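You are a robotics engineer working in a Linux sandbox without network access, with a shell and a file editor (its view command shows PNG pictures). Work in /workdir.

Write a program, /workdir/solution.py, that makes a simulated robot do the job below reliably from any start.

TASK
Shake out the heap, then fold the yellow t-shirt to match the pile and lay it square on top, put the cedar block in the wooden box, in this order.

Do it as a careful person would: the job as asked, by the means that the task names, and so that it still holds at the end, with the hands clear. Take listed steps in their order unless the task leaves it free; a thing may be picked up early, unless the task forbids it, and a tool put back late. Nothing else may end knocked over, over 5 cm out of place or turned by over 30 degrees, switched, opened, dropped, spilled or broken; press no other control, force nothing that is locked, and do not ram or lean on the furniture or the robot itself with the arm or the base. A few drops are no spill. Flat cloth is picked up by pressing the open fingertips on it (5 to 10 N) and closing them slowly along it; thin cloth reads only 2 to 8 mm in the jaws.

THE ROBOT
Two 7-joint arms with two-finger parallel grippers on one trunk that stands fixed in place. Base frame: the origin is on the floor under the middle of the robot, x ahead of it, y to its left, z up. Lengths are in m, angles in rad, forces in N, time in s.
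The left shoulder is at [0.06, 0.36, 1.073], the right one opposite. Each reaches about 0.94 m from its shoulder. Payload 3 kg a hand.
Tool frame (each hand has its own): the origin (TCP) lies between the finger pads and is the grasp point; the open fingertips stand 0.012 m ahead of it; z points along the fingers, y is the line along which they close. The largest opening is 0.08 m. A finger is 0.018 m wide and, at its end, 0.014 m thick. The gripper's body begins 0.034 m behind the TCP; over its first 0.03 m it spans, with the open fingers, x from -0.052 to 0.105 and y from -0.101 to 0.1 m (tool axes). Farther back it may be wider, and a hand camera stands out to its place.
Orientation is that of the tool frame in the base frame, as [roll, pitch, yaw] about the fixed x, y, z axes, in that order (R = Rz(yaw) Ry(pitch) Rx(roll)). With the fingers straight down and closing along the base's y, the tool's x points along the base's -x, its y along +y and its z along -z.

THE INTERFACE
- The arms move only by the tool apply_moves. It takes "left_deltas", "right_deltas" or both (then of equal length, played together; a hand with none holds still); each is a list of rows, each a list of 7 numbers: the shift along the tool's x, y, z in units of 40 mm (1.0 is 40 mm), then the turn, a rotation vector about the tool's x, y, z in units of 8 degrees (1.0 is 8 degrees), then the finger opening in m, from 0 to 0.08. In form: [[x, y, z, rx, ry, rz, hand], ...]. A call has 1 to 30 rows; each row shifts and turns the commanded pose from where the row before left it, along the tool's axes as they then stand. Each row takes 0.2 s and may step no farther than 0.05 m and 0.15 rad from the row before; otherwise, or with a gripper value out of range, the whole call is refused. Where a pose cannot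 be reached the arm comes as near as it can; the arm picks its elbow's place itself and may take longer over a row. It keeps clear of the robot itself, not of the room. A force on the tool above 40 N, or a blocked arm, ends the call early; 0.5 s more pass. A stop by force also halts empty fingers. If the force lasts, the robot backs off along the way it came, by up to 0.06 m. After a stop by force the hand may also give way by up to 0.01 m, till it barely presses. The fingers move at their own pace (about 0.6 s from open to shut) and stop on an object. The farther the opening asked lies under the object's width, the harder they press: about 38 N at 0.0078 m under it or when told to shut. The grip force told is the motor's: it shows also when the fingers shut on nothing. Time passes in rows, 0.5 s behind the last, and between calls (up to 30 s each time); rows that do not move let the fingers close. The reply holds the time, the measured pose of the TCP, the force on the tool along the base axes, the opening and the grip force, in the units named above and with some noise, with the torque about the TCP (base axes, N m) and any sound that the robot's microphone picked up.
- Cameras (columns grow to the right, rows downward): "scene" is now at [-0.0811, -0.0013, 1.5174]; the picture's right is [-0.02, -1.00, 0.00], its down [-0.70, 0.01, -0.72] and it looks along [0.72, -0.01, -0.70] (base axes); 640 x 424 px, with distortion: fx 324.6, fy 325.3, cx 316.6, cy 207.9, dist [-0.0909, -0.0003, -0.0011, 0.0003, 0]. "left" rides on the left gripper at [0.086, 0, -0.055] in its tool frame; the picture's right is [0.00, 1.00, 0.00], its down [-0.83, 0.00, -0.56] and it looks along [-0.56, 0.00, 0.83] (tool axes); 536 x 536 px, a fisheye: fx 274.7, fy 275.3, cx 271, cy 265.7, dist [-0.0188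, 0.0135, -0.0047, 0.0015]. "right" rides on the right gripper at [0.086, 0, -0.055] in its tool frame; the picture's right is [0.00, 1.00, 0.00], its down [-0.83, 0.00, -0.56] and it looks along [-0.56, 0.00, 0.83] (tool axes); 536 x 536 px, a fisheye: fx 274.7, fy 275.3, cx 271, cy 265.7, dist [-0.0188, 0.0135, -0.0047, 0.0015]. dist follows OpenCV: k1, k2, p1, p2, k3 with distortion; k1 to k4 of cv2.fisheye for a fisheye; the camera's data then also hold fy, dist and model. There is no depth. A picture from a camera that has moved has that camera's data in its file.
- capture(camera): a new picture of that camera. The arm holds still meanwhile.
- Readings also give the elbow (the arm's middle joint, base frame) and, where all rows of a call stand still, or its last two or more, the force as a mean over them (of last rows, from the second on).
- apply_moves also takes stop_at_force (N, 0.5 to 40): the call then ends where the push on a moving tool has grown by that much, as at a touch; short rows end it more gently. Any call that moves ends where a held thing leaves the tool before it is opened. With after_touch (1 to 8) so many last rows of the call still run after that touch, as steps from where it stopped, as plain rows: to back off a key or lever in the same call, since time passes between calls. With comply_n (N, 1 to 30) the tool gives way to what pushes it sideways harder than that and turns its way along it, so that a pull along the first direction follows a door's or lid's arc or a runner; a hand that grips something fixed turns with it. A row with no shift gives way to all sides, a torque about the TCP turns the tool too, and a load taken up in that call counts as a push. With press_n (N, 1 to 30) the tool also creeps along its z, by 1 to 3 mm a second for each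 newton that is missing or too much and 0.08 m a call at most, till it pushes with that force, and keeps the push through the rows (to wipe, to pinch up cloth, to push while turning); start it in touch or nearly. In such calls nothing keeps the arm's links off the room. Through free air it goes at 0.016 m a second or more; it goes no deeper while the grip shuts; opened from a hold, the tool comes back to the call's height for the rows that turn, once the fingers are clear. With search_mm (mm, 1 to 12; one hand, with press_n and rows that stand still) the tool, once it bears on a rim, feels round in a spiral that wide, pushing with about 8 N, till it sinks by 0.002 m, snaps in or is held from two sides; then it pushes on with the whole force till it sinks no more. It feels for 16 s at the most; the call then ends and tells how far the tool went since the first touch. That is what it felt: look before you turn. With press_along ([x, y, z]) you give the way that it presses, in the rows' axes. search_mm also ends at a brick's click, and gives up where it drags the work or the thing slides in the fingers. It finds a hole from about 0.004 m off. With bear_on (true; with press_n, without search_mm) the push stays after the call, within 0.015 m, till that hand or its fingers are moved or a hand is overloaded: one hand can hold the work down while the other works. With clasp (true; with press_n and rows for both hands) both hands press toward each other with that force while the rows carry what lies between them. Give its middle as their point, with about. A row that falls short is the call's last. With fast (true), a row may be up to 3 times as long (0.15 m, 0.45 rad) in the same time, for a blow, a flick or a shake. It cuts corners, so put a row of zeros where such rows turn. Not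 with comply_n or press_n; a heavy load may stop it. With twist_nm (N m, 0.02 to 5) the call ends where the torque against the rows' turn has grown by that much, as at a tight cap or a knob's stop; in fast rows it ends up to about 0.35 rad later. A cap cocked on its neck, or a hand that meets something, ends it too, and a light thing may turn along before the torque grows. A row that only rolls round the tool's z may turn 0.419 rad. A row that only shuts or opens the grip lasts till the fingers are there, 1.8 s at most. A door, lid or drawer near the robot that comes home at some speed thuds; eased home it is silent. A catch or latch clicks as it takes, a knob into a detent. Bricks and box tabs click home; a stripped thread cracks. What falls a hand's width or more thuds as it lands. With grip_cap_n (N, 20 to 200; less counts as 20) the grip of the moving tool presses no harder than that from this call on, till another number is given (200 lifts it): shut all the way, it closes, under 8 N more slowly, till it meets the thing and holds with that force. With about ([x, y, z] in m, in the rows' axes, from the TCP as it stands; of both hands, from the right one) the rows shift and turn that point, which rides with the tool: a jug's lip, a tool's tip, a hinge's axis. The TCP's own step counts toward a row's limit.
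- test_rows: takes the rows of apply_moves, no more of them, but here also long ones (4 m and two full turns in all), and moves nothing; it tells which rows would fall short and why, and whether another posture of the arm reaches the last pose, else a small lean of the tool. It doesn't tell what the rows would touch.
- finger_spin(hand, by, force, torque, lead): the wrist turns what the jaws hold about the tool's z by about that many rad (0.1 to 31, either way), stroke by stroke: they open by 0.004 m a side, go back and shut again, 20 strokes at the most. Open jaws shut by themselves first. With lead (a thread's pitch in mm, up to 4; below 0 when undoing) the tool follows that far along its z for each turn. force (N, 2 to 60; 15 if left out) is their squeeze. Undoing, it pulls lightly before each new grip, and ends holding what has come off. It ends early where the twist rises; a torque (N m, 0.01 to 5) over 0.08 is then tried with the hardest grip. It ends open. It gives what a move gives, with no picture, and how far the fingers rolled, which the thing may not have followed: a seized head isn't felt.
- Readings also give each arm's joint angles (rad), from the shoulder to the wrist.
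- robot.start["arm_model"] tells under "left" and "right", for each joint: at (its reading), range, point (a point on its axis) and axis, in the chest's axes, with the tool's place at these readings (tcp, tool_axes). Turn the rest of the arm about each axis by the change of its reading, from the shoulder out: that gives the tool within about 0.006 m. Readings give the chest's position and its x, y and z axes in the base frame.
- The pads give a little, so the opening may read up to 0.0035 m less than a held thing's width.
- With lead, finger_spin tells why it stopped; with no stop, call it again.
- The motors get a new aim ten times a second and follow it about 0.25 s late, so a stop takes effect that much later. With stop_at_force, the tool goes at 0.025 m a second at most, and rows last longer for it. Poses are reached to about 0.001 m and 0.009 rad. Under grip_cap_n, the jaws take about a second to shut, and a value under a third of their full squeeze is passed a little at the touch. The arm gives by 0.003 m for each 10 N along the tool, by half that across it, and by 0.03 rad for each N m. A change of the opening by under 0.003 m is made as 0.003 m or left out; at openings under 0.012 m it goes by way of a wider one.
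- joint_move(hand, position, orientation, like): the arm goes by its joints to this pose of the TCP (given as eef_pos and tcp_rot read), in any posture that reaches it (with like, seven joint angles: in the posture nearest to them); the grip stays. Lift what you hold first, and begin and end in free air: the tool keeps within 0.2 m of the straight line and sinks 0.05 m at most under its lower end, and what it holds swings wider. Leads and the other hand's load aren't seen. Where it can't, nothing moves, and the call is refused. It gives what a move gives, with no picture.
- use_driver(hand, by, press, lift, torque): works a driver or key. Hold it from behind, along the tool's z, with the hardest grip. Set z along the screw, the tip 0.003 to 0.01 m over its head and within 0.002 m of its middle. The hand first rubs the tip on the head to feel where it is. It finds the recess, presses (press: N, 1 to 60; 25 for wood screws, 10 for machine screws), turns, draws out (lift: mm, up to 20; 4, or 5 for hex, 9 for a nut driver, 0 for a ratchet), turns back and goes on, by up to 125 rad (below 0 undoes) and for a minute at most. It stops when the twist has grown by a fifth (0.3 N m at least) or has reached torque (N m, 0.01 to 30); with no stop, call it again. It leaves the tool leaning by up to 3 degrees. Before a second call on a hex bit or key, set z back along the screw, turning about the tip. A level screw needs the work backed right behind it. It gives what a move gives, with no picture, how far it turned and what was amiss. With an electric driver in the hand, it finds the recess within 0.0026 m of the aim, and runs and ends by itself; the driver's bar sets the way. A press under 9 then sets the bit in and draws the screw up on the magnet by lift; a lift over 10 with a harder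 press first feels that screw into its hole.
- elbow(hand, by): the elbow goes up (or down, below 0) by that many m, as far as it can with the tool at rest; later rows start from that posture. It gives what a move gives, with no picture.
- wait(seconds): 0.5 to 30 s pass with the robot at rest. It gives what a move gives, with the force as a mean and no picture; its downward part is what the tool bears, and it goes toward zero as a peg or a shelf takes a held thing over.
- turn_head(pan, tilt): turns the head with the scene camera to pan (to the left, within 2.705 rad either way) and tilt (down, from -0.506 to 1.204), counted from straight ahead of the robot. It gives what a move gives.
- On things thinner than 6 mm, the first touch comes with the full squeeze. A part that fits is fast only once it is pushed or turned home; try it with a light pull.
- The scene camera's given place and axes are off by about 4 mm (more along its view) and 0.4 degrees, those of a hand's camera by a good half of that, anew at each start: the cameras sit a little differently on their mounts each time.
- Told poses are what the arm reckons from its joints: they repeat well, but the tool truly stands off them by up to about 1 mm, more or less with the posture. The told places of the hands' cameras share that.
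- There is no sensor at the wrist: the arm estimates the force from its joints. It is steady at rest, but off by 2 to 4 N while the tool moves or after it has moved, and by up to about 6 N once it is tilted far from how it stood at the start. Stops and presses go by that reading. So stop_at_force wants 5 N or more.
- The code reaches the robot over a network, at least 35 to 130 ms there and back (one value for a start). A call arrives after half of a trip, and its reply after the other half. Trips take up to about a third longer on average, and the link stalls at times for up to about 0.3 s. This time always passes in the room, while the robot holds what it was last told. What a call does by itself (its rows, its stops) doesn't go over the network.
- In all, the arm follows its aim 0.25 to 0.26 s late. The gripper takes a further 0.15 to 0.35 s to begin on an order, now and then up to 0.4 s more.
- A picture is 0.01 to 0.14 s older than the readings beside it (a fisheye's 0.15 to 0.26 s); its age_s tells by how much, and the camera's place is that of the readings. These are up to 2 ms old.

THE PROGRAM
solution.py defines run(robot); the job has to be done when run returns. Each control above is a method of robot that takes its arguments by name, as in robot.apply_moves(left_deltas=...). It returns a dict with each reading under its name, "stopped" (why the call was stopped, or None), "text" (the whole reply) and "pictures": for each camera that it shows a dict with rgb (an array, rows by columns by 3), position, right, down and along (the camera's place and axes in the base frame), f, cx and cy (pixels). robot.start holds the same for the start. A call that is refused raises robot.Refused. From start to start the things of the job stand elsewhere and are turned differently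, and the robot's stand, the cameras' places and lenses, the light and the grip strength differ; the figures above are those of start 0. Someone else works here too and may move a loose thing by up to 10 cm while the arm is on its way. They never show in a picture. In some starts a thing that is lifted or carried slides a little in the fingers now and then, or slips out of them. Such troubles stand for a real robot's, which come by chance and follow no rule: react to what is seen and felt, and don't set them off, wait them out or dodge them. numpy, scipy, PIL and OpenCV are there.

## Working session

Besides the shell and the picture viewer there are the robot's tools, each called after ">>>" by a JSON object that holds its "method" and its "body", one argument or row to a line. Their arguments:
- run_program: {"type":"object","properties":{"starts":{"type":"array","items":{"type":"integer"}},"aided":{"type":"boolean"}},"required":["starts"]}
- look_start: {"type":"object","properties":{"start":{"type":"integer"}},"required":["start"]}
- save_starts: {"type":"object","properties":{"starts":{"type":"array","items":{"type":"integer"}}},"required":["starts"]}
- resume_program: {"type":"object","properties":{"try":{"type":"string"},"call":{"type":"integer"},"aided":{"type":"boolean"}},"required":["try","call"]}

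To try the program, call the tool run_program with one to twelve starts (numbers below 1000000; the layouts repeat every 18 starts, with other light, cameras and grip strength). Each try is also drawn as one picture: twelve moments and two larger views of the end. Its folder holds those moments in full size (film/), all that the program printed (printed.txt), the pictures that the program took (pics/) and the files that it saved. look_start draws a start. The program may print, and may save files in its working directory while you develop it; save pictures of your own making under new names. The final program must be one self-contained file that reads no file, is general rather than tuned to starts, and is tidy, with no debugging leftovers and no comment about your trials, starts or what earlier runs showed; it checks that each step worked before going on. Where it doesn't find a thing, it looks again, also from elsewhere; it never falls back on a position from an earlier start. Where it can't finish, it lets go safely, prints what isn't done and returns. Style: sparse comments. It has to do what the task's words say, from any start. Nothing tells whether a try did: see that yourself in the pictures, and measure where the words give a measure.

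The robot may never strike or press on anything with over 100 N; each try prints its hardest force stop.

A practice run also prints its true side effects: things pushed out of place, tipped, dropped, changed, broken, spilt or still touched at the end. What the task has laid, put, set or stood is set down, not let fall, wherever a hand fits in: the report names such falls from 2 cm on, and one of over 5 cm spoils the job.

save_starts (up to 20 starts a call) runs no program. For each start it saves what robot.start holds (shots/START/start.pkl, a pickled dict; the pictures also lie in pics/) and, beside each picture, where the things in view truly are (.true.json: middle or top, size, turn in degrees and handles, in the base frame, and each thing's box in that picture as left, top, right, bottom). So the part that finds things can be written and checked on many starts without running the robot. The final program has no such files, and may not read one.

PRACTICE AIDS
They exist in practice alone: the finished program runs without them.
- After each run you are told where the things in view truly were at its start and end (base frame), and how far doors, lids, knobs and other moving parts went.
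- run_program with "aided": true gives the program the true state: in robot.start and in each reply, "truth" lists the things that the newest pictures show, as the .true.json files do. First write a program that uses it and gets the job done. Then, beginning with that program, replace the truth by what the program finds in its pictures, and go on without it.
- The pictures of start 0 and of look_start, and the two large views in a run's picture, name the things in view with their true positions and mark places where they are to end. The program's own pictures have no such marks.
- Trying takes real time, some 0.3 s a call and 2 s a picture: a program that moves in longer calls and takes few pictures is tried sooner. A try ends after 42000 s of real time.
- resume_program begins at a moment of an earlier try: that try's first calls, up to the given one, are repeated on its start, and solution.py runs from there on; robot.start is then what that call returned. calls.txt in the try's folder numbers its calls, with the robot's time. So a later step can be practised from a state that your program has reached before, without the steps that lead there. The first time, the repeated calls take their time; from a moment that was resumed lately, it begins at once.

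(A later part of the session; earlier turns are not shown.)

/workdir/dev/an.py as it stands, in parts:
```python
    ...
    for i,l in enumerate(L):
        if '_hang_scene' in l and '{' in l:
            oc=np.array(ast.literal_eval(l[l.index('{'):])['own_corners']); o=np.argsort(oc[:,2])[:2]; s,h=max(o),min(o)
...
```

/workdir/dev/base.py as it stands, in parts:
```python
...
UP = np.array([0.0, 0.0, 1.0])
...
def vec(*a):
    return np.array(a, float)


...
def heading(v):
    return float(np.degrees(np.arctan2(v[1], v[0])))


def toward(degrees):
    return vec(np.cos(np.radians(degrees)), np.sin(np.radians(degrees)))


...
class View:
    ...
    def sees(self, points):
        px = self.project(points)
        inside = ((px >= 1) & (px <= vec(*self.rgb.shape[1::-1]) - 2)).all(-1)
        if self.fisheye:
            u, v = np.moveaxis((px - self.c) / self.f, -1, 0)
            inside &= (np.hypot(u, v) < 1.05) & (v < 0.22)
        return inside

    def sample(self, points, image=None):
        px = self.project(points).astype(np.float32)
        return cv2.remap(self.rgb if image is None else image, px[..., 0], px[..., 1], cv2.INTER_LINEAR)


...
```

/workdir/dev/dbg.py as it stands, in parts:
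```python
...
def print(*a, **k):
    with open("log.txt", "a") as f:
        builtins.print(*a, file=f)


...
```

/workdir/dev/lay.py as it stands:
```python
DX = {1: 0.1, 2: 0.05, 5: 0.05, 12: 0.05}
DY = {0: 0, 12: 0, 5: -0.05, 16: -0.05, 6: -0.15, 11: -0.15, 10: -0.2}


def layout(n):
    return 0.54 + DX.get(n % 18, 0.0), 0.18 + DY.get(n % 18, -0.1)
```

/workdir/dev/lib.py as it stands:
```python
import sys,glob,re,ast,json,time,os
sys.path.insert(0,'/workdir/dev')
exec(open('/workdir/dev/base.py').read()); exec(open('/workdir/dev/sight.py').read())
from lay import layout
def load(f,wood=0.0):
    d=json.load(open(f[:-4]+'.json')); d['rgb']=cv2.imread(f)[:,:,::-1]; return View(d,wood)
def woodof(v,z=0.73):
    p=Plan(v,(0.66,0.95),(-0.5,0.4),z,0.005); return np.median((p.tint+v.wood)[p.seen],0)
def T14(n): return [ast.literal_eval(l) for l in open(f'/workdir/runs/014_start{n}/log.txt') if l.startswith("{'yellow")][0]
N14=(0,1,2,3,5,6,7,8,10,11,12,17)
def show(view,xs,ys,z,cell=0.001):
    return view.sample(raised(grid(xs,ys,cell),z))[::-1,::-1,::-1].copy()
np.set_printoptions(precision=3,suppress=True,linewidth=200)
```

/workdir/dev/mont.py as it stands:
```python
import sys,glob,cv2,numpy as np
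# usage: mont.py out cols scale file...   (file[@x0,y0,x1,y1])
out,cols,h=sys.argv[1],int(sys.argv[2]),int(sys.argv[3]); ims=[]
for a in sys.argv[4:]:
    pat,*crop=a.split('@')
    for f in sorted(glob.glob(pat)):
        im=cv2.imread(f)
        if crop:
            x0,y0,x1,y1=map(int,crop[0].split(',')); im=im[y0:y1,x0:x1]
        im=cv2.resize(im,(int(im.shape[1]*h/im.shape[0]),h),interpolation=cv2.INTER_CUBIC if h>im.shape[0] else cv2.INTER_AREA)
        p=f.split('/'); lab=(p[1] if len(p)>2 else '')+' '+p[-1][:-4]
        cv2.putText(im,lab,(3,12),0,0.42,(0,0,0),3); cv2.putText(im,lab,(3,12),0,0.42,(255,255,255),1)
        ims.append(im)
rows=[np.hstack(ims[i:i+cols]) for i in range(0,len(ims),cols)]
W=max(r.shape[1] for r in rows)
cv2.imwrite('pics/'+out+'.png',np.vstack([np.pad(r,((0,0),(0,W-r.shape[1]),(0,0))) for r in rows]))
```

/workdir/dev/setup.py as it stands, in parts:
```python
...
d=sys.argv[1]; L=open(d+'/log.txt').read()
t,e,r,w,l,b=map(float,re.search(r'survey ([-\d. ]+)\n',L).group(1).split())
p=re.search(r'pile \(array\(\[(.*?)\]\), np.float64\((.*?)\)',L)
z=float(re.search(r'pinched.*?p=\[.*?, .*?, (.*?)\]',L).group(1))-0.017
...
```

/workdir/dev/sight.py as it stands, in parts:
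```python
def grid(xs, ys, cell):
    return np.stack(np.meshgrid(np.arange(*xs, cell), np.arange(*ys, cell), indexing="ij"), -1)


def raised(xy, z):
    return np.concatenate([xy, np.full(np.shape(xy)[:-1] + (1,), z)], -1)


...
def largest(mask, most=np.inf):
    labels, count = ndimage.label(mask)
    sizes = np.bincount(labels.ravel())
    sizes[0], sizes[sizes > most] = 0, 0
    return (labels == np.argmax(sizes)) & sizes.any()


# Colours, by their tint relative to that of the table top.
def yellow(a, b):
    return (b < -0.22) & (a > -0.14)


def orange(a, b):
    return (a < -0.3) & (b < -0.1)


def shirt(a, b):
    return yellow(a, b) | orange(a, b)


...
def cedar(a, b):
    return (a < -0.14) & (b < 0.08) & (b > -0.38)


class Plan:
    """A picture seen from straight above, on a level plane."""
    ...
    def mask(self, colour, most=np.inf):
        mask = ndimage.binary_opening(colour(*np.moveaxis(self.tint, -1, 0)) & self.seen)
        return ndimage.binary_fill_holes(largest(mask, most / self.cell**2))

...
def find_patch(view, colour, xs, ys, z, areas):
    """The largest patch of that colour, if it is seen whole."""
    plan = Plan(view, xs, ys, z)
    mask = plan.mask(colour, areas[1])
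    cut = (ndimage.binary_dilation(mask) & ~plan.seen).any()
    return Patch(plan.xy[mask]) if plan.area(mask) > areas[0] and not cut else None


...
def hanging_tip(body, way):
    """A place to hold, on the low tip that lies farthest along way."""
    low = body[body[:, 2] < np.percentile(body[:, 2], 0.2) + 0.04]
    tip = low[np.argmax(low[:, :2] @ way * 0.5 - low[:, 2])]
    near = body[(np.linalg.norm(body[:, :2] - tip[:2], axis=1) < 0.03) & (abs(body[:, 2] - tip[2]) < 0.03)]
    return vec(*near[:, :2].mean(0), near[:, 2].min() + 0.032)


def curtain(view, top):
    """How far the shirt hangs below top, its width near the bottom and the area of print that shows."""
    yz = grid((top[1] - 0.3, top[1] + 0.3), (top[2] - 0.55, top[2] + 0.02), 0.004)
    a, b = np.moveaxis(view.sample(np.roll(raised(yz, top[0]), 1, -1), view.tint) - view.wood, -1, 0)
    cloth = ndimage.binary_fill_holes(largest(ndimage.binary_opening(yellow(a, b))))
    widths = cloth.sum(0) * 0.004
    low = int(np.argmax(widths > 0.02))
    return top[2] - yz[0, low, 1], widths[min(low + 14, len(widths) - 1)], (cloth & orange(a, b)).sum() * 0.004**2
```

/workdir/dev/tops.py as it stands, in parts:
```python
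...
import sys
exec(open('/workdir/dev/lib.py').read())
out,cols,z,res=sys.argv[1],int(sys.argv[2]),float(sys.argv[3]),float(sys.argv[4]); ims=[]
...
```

View /workdir/pics/a.png

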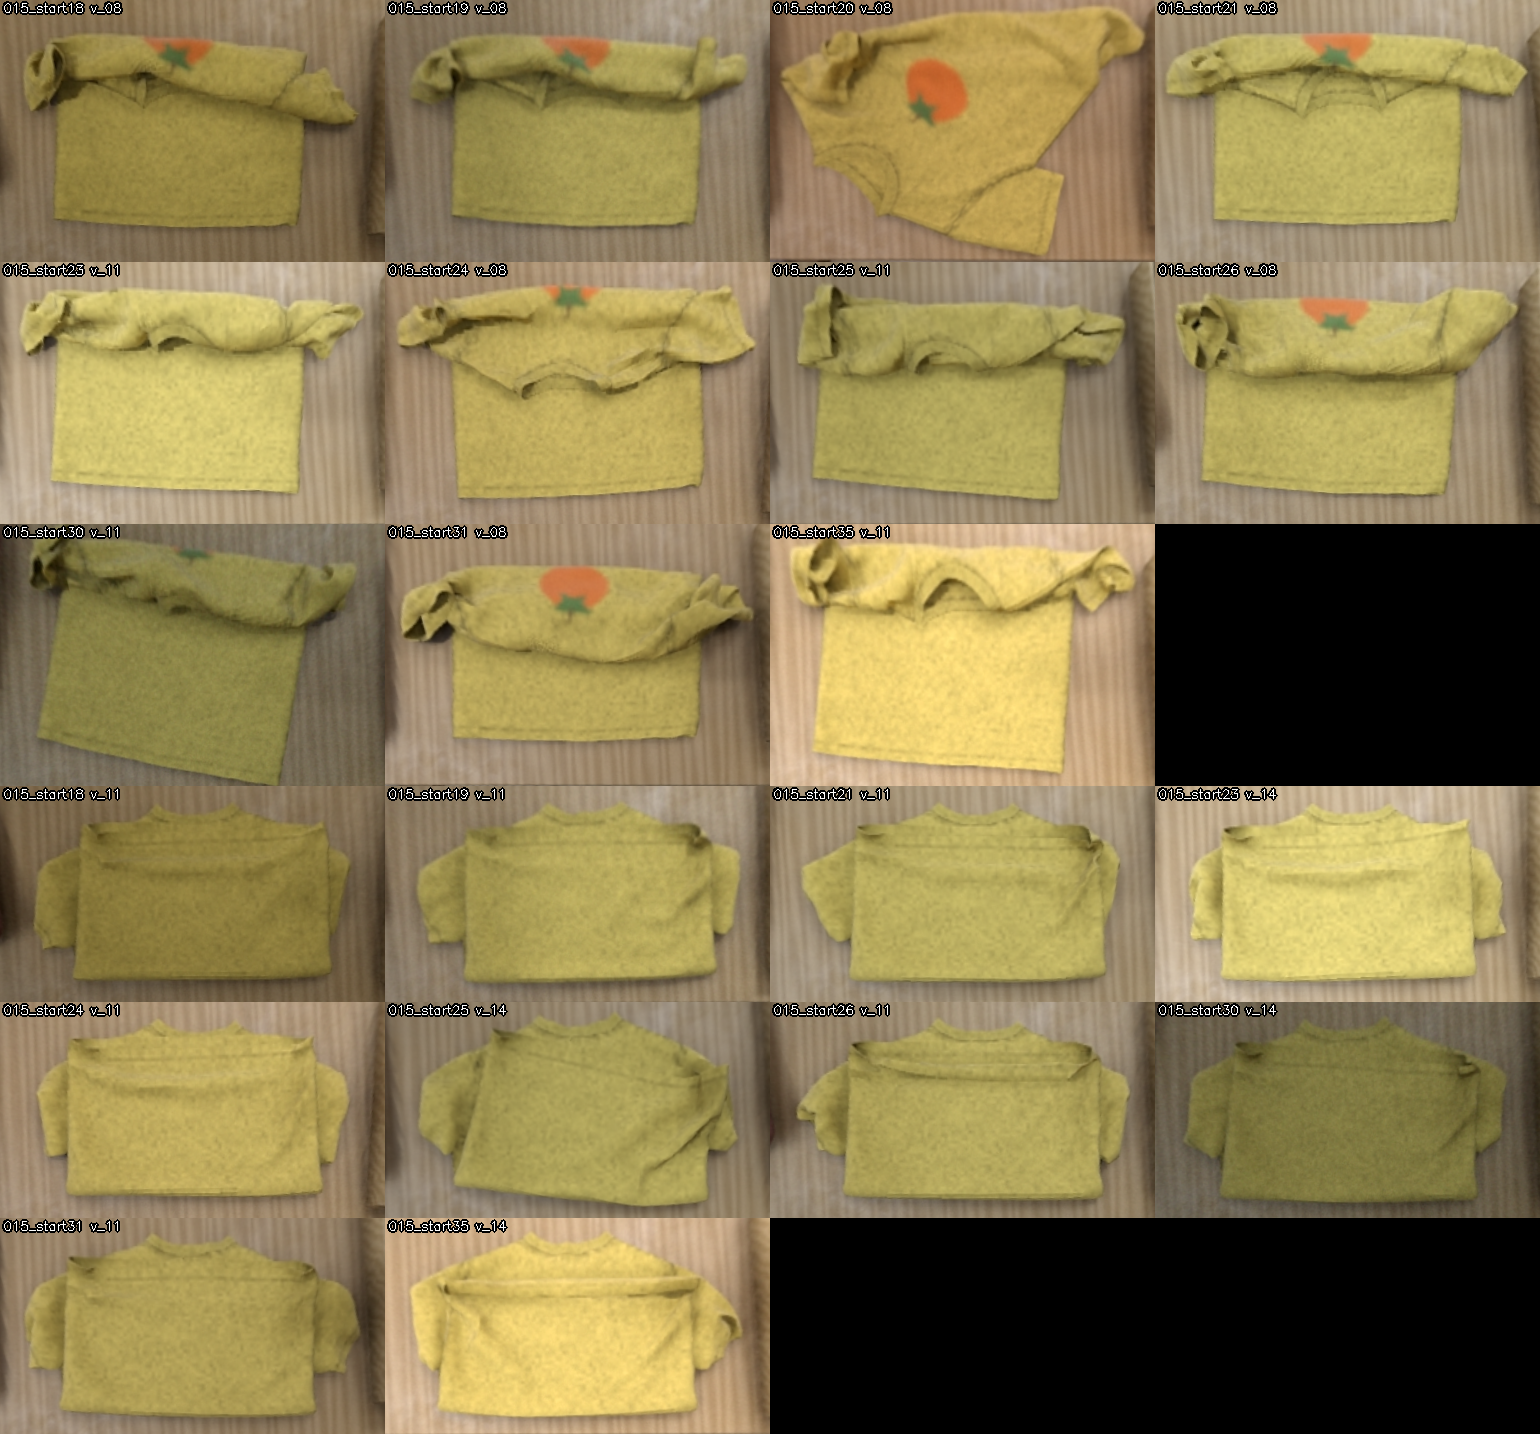

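```bash
cd /workdir; for n in 25 35 30 31 26; do echo == $n; grep -A5 -E '^  # v_.._take_hem' runs/015_start$n/log.txt | sed -E "s/\{'centre.*'own_corners': (.*\]\]).*/\1/; s/F=\[[^]]*\]//g; s/array//g" | cut -c1-200; done; python3 dev/mont.py a 4 330 'runs/015_start35/v_1[23]*scene.png@130,20,430,400' 'runs/015_start25/v_1[23]*scene.png@130,20,430,400'; grep -n -A8 'apply' runs/015_start35/calls.txt | sed -n 28,40p
```

```text
== 25
  # v_11_take_hem_left t=64.4 [[0.573, -0.059, 0.732], [0.602, 0.262, 0.733], [0.76, 0.234, 0.74], [0.8, -0.139, 0.744]]
hem {'left': ([0.598, 0.255]), 'right': ([ 0.57 , -0.057])} 0.31325389063824916
pinched real=2433 t=71.1 l p=[0.614, 0.236, 0.744] w=0.0035  r p=[0.584, -0.036, 0.745] w=0.0025  stop= None
  # v_12_fold_in_half_scene t=73.3 [[0.624, -0.082, 1.201], [0.634, 0.235, 1.198], [0.622, 0.259, 0.866], [0.629, -0.131, 0.855]]
hh 0.426 0.272 0.0038
  # v_13_fold_in_half_scene t=81.5 [[0.386, -0.087, 0.758], [0.394, 0.232, 0.756], [0.699, 0.25, 0.731], [0.675, -0.111, 0.731]]
== 35
  # v_11_take_hem_left t=67.7 [[0.572, -0.055, 0.732], [0.601, 0.269, 0.732], [0.786, 0.261, 0.74], [0.818, -0.142, 0.737]]
hem {'left': ([0.599, 0.259]), 'right': ([ 0.571, -0.055])} 0.31524593573906734
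pinched real=2541 t=74.6 l p=[0.614, 0.241, 0.744] w=0.0035  r p=[0.586, -0.035, 0.745] w=0.0042  stop= None
  # v_12_fold_in_half_scene t=76.8 [[0.637, -0.087, 1.196], [0.627, 0.221, 1.201], [0.641, 0.251, 0.86], [0.668, -0.134, 0.867]]
hh 0.378 0.312 0.0035
  # v_13_fold_in_half_scene t=84.4 [[0.393, -0.088, 0.753], [0.384, 0.219, 0.757], [0.712, 0.236, 0.731], [0.674, -0.14, 0.732]]
== 30
  # v_11_take_hem_left t=66.0 [[0.618, 0.082, 0.734], [0.68, 0.395, 0.732], [0.873, 0.375, 0.746], [0.888, 0.006, 0.761]]
hem {'left': ([0.677, 0.392]), 'right': ([0.615, 0.086])} 0.3122178726466507
pinched real=2498 t=71.7 l p=[0.692, 0.373, 0.744] w=0.0033  r p=[0.629, 0.107, 0.744] w=0.0024  stop= None
  # v_12_fold_in_half_scene t=74.0 [[0.682, 0.025, 1.198], [0.69, 0.334, 1.201], [0.683, 0.354, 0.864], [0.705, -0.016, 0.848]]
hh 0.426 0.252 0.0042
  # v_13_fold_in_half_scene t=81.3 [[0.444, 0.022, 0.759], [0.454, 0.332, 0.757], [0.755, 0.348, 0.731], [0.787, 0.012, 0.731]]
== 31
  # v_08_take_hem_left t=44.2 [[0.606, -0.085, 0.733], [0.603, 0.233, 0.733], [0.733, 0.277, 0.736], [0.755, -0.138, 0.739]]
hem {'left': ([0.607, 0.228]), 'right': ([ 0.607, -0.082])} 0.3100000000000003
pinched real=2102 t=55.2 l p=[0.621, 0.209, 0.744] w=0.0034  r p=[0.622, -0.061, 0.745] w=0.0045  stop= None
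  # v_09_fold_in_half_scene t=57.4 [[0.635, -0.094, 1.199], [0.635, 0.223, 1.199], [0.632, 0.273, 0.866], [0.682, -0.108, 0.864]]
hh 0.430 0.244 0.0045
  # v_10_fold_in_half_scene t=66.6 [[0.401, -0.092, 0.758], [0.405, 0.223, 0.755], [0.696, 0.257, 0.731], [0.716, -0.126, 0.732]]
== 26
  # v_08_take_hem_left t=45.9 [[0.588, -0.066, 0.732], [0.605, 0.25, 0.732], [0.75, 0.256, 0.743], [0.815, -0.129, 0.731]]
hem {'left': ([0.607, 0.246]), 'right': ([ 0.589, -0.064])} 0.31052214091752006
pinched real=1975 t=52.8 l p=[0.622, 0.227, 0.745] w=0.0031  r p=[0.604, -0.045, 0.746] w=0.0031  stop= None
  # v_09_fold_in_half_scene t=55.0 [[0.631, -0.086, 1.193], [0.637, 0.224, 1.198], [0.589, 0.27, 0.874], [0.606, -0.129, 0.869]]
hh 0.434 0.320 0.0048
  # v_10_fold_in_half_scene t=62.5 [[0.387, -0.086, 0.751], [0.393, 0.223, 0.754], [0.682, 0.28, 0.733], [0.675, -0.114, 0.731]]
29:29 50.1 s apply_moves
30:30 55.9 s apply_moves
31:31 58.8 s apply_moves
32-32 58.8 s capture
33:33 63.8 s apply_moves
34:34 65.6 s apply_moves
35:35 67.7 s apply_moves
36-36 67.8 s capture
37:37 70.0 s apply_moves
38:38 72.2 s apply_moves
39:39 74.6 s apply_moves
40:40 76.8 s apply_moves
41-41 76.9 s capture
```

View /workdir/pics/a.png

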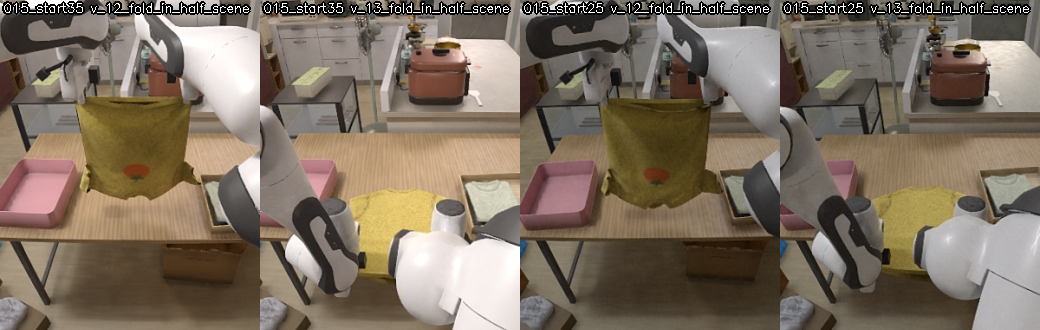

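```bash
cd /workdir; for n in 18 19 21 23 24 25 26 30 31 35; do echo -n "$n "; grep -E '^survey' runs/015_start$n/log.txt | cut -d' ' -f3 | tr '\n' ' '; grep -E '^  # v_.._fold_in_half' runs/015_start$n/log.txt | tail -1| sed -E "s/.*'own_corners': (.*\]\]), (.*)/\1 \2/" | cut -c1-220;  grep -E '^  # v_.._fold_side' runs/015_start$n/log.txt | sed -E "s/.*'own_corners': (.*\]\]), (.*)/         \1 \2/" | cut -c1-220; done; sed -n 42,48p runs/015_start35/calls.txt;  sed -n 42,48p runs/015_start25/calls.txt; cat runs/015_start35/printed.txt | head
```

```text
18 0.54 [[0.42, 0.012, 0.752], [0.412, 0.317, 0.762], [0.711, 0.349, 0.731], [0.704, 0.003, 0.731]] 'lies_open': 0.89, 'neck': [0.811, 0.177, 0.732]}
         [[0.794, 0.013, 0.747], [0.787, 0.315, 0.753], [0.711, 0.349, 0.731], [0.705, 0.0, 0.731]] 'lies_open': 0.53, 'neck': [0.812, 0.178, 0.732]}
19 0.643 [[0.489, -0.084, 0.756], [0.494, 0.222, 0.764], [0.799, 0.266, 0.731], [0.812, -0.095, 0.731]] 'lies_open': 0.91, 'neck': [0.892, 0.071, 0.734]}
         [[0.848, -0.071, 0.76], [0.867, 0.221, 0.748], [0.799, 0.266, 0.731], [0.812, -0.096, 0.731]] 'lies_open': 0.54, 'neck': [0.894, 0.073, 0.735]}
21 0.541 [[0.389, -0.074, 0.754], [0.392, 0.239, 0.756], [0.705, 0.295, 0.731], [0.681, -0.089, 0.731]] 'lies_open': 0.9, 'neck': [0.79, 0.084, 0.732]}
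         [[0.74, -0.057, 0.761], [0.762, 0.232, 0.756], [0.705, 0.295, 0.731], [0.681, -0.089, 0.731]] 'lies_open': 0.53, 'neck': [0.792, 0.084, 0.732]}
23 0.589 [[0.454, -0.04, 0.757], [0.458, 0.284, 0.755], [0.745, 0.301, 0.731], [0.734, -0.05, 0.731]] 'lies_open': 0.9, 'neck': [0.854, 0.117, 0.732]}
         [[0.838, -0.036, 0.749], [0.817, 0.273, 0.76], [0.745, 0.301, 0.731], [0.737, -0.051, 0.731]] 'lies_open': 0.52, 'neck': [0.856, 0.118, 0.732]}
24 0.542 [[0.421, -0.145, 0.755], [0.422, 0.178, 0.757], [0.712, 0.188, 0.731], [0.701, -0.152, 0.731]] 'lies_open': 0.87, 'neck': [0.808, 0.012, 0.732]}
         [[0.792, -0.136, 0.751], [0.785, 0.168, 0.755], [0.712, 0.188, 0.731], [0.701, -0.152, 0.731]] 'lies_open': 0.52, 'neck': [0.808, 0.012, 0.732]}
25 0.536 [[0.386, -0.087, 0.758], [0.394, 0.232, 0.756], [0.699, 0.25, 0.731], [0.675, -0.111, 0.731]] 'lies_open': 0.91, 'neck': [0.795, 0.089, 0.733]}
         [[0.728, -0.093, 0.773], [0.778, 0.189, 0.757], [0.703, 0.251, 0.731], [0.675, -0.111, 0.731]] 'lies_open': 0.53, 'neck': [0.8, 0.088, 0.733]}
26 0.541 [[0.387, -0.086, 0.751], [0.393, 0.223, 0.754], [0.682, 0.28, 0.733], [0.675, -0.114, 0.731]] 'lies_open': 0.9, 'neck': [0.788, 0.058, 0.732]}
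         [[0.75, -0.082, 0.759], [0.76, 0.211, 0.758], [0.686, 0.28, 0.732], [0.675, -0.114, 0.731]] 'lies_open': 0.53, 'neck': [0.793, 0.058, 0.733]}
30 0.589 [[0.444, 0.022, 0.759], [0.454, 0.332, 0.757], [0.755, 0.348, 0.731], [0.787, 0.012, 0.731]] 'lies_open': 0.91, 'neck': [0.854, 0.187, 0.732]}
         [[0.797, 0.03, 0.761], [0.815, 0.318, 0.759], [0.755, 0.348, 0.731], [0.787, 0.011, 0.731]] 'lies_open': 0.54, 'neck': [0.854, 0.187, 0.732]}
31 0.541 [[0.401, -0.092, 0.758], [0.405, 0.223, 0.755], [0.696, 0.257, 0.731], [0.716, -0.126, 0.732]] 'lies_open': 0.92, 'neck': [0.805, 0.066, 0.732]}
         [[0.76, -0.085, 0.762], [0.772, 0.212, 0.76], [0.697, 0.257, 0.731], [0.716, -0.126, 0.732]] 'lies_open': 0.54, 'neck': [0.807, 0.065, 0.732]}
35 0.537 [[0.393, -0.088, 0.753], [0.384, 0.219, 0.757], [0.712, 0.236, 0.731], [0.674, -0.14, 0.732]] 'lies_open': 0.9, 'neck': [0.786, 0.078, 0.735]}
         [[0.722, -0.086, 0.751], [0.714, 0.224, 0.764], [0.713, 0.237, 0.731], [0.674, -0.14, 0.733]] 'lies_open': 0.52, 'neck': [0.79, 0.077, 0.735]}
42 78.5 s apply_moves
43 84.4 s apply_moves
44 84.5 s capture
45 87.9 s apply_moves
46 89.1 s apply_moves
47 91.9 s apply_moves
48 92.0 s capture
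42 75.9 s apply_moves
43 81.5 s apply_moves
44 81.7 s capture
45 85.0 s apply_moves
46 86.2 s apply_moves
47 88.3 s apply_moves
48 88.3 s capture
```

```bash
cd /workdir; cp dev/job.py dev/job_015.py; cp dev/sight.py dev/sight_015.py; python3 - <<'E'
s=open('dev/sight.py').read()
s=s.replace('''# Colours, by their tint''','''def convex(mask):
    hull = np.zeros(mask.shape, np.uint8)
    if mask.any():
        cv2.fillConvexPoly(hull, cv2.convexHull(cv2.findNonZero(mask.astype(np.uint8))), 1)
    return hull > 0


# Colours, by their tint''')
s=s.replace('''    return (a < -0.14) & (b < 0.08) & (b > -0.38)
''','''    """Red, but not the print on the yellow shirt."""
    return (a < -0.14) & (b < 0.08) & (b > -0.38) & ~convex(largest(ndimage.binary_opening(yellow(a, b))))
''')
s=s.replace("near[:, 2].min() + 0.032)","near[:, 2].min() + 0.027)")
s=s[:s.index('def curtain')]+'''def curtain(view, top, across=90.0):
    """How far the shirt hangs below top, its width near the bottom and the area of print that shows."""
    plane = grid((-0.3, 0.3), (-0.55, 0.02), 0.004)
    points = top + plane @ np.array([raised(toward(across), 0.0), UP])
    a, b = np.moveaxis(view.sample(points, view.tint) - view.wood, -1, 0)
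    cloth = ndimage.binary_fill_holes(largest(ndimage.binary_opening(yellow(a, b) & view.sees(points))))
    widths = cloth.sum(0) * 0.004
    low = int(np.argmax(widths > 0.02))
    front = ndimage.binary_opening(convex(cloth) & orange(a, b))
    return -plane[0, low, 1], widths[min(low + 14, len(widths) - 1)], front.sum() * 0.004**2
'''
open('dev/sight.py','w').write(s)
E
cat > /tmp/x.py <<'E'
exec(open('/workdir/dev/lib.py').read())
def L2(d,x):
    f=d+'/'+x.split()[1]+'.png'; return load(f,np.array(json.load(open(f[:-4]+'.json'))['wood']))
for d in sorted(glob.glob('/workdir/runs/015_start*')):
    L=open(d+'/log.txt').read().split('\n')
    t,e,r,w,lane,b=map(float,re.search(r'survey ([-\d. ]+)\n','\n'.join(L)).group(1).split()); out=[]
    for i,l in enumerate(L):
        if '_hang_scene' in l and '{' in l and '_hang_right' in L[i+1]:
            T=ast.literal_eval(l[l.index('{'):]); oc=np.array(T['own_corners']); o=np.argsort(oc[:,2])[:2]; s,h=max(o),min(o); v=oc[s]-oc[h]
            top=vec(e+.08,lane+.02,1.33)
            out.append('hang %3.0f: %.4f %.4f'%(heading(v)%360,curtain(L2(d,l),top)[2],curtain(L2(d,L[i+1]),top,0.0)[2]))
        if '_open_out_scene' in l: out.append('SS %.3f %.3f %.4f'%curtain(L2(d,l),vec(e+.05,lane,1.19)))
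        if '_fold_in_half_scene' in l and L[i+1].startswith('hh'): out.append('HH %.3f %.3f %.4f'%curtain(L2(d,l),vec(e+.1,lane,1.21)))
        if '_find_block_right' in l:
            p=find_patch(L2(d,l),cedar,(e+.005,e+.5),(-.9,.2),0.75,(0.001,0.005)); out.append('blk %s'%(p and (p.middle,p.size),))
    print(d[-2:],' | '.join(out).replace('array',''))
E
python3 /tmp/x.py
```

```text
18 hang 188: 0.0042 0.0009 | SS 0.290 0.308 0.0000 | HH 0.414 0.268 0.0044 | blk (([ 0.621, -0.443]), ([0.034, 0.072])) | blk (([ 0.624, -0.445]), ([0.033, 0.07 ])) | blk (([ 0.678, -0.317]), ([0.072, 0.034]))
19 hang 213: 0.0028 0.0012 | SS 0.282 0.304 0.0000 | HH 0.414 0.268 0.0044 | blk (([ 0.707, -0.529]), ([0.034, 0.069])) | blk (([ 0.711, -0.529]), ([0.032, 0.07 ])) | blk (([ 0.798, -0.421]), ([0.07 , 0.031]))
20 hang  99: 0.0000 0.0000 | SS 0.278 0.252 0.0043
21 hang 192: 0.0036 0.0001 | SS 0.282 0.312 0.0000 | HH 0.418 0.308 0.0044 | blk (([ 0.588, -0.517]), ([0.033, 0.072])) | blk (([ 0.589, -0.518]), ([0.031, 0.07 ]))
23 hang 125: 0.0000 0.0000 | SS 0.298 0.232 0.0038 | hang 260: 0.0000 0.0000 | SS 0.294 0.308 0.0000 | HH 0.410 0.300 0.0042 | blk (([ 0.671, -0.464]), ([0.035, 0.073]))
24 hang 160: 0.0042 0.0000 | SS 0.274 0.308 0.0004 | HH 0.422 0.268 0.0047 | blk (([ 0.608, -0.576]), ([0.034, 0.07 ])) | blk (([ 0.61 , -0.577]), ([0.031, 0.071]))
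25 hang  68: 0.0000 0.0000 | SS 0.286 0.236 0.0041 | hang 249: 0.0000 0.0000 | SS 0.290 0.312 0.0000 | HH 0.426 0.272 0.0039 | blk (([ 0.622, -0.518]), ([0.034, 0.072])) | blk (([ 0.624, -0.519]), ([0.032, 0.069])) | blk (([ 0.711, -0.54 ]), ([0.037, 0.069])) | blk (([ 0.716, -0.541]), ([0.031, 0.068])) | blk (([ 0.726, -0.413]), ([0.074, 0.029]))
26 hang 214: 0.0021 0.0014 | SS 0.290 0.308 0.0000 | HH 0.434 0.320 0.0048 | blk (([ 0.592, -0.542]), ([0.034, 0.07 ])) | blk (([ 0.595, -0.544]), ([0.032, 0.068])) | blk (([ 0.696, -0.416]), ([0.071, 0.031]))
28 hang 202: 0.0014 0.0013 | SS 0.214 0.160 0.0000 | hang   5: 0.0000 0.0000 | SS 0.158 0.176 0.0000 | SS 0.186 0.148 0.0000 | SS 0.118 0.276 0.0000 | hang 176: 0.0022 0.0014 | SS 0.214 0.260 0.0017 | hang 324: 0.0000 0.0000 | SS 0.318 0.180 0.0019 | SS 0.258 0.196 0.0000
30 hang 121: 0.0008 0.0000 | SS 0.290 0.240 0.0028 | hang 294: 0.0000 0.0000 | SS 0.334 0.304 0.0000 | HH 0.426 0.252 0.0042 | blk (([ 0.636, -0.42 ]), ([0.034, 0.071])) | blk (([ 0.636, -0.421]), ([0.032, 0.068])) | blk (([ 0.762, -0.315]), ([0.073, 0.032]))
31 hang 195: 0.0032 0.0008 | SS 0.270 0.304 0.0000 | HH 0.430 0.244 0.0044 | blk (([ 0.62 , -0.544]), ([0.034, 0.073]))
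35 hang 120: 0.0000 0.0000 | SS 0.290 0.240 0.0040 | hang 258: 0.0000 0.0000 | SS 0.302 0.312 0.0000 | HH 0.378 0.312 0.0035 | blk (([ 0.62 , -0.537]), ([0.035, 0.073])) | blk None | blk (([ 0.688, -0.412]), ([0.07 , 0.033]))
```

```bash
cd /workdir; grep '^block' runs/015_start35/log.txt | cut -c1-120; cat > /tmp/x.py <<'E'
exec(open('/workdir/dev/lib.py').read())
ims=[]
for f in sorted(glob.glob('/workdir/runs/015_start35/v_*find_block*.png'))+sorted(glob.glob('/workdir/runs/015_start24/v_*find_block*.png'))[1:]:
    v=load(f,np.array(json.load(open(f[:-4]+'.json'))['wood'])); p=Plan(v,(.545,.95),(-.75,-.15),.75); a,b=np.moveaxis(p.tint,-1,0)
    im=show(v,(.545,.95),(-.75,-.15),.75,.002); m=im.copy()
    m[(yellow(a,b)&p.seen)[::-1,::-1]]=(255,0,0); m[(cedar(a,b)&p.seen)[::-1,::-1]]=(0,255,0); m[~p.seen[::-1,::-1]]//=3
    ims.append(np.vstack([im,m]))
cv2.imwrite('/workdir/pics/a.png',np.hstack(ims))
E
python3 /tmp/x.py
```

```text
block (array([ 0.619, -0.537]), np.float64(26.5), array([0.034, 0.073]))
block (array([ 0.622, -0.54 ]), np.float64(26.5), array([0.033, 0.07 ]))
block grip real=3630 t=135.0 l p=[0.517, 0.399, 1.07] w=0.0800 F=[1.1, -0.2, -0.3] r p=[0.622, -0.541, 0.75] w=0.0694 F=
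block down real=3651 t=139.8 l p=[0.517, 0.399, 1.07] w=0.0800 F=[-1.0, 1.3, 1.1] r p=[0.694, -0.416, 0.755] w=0.0694 F=
block (array([ 0.688, -0.412]), np.float64(2.5), array([0.071, 0.033]))
```

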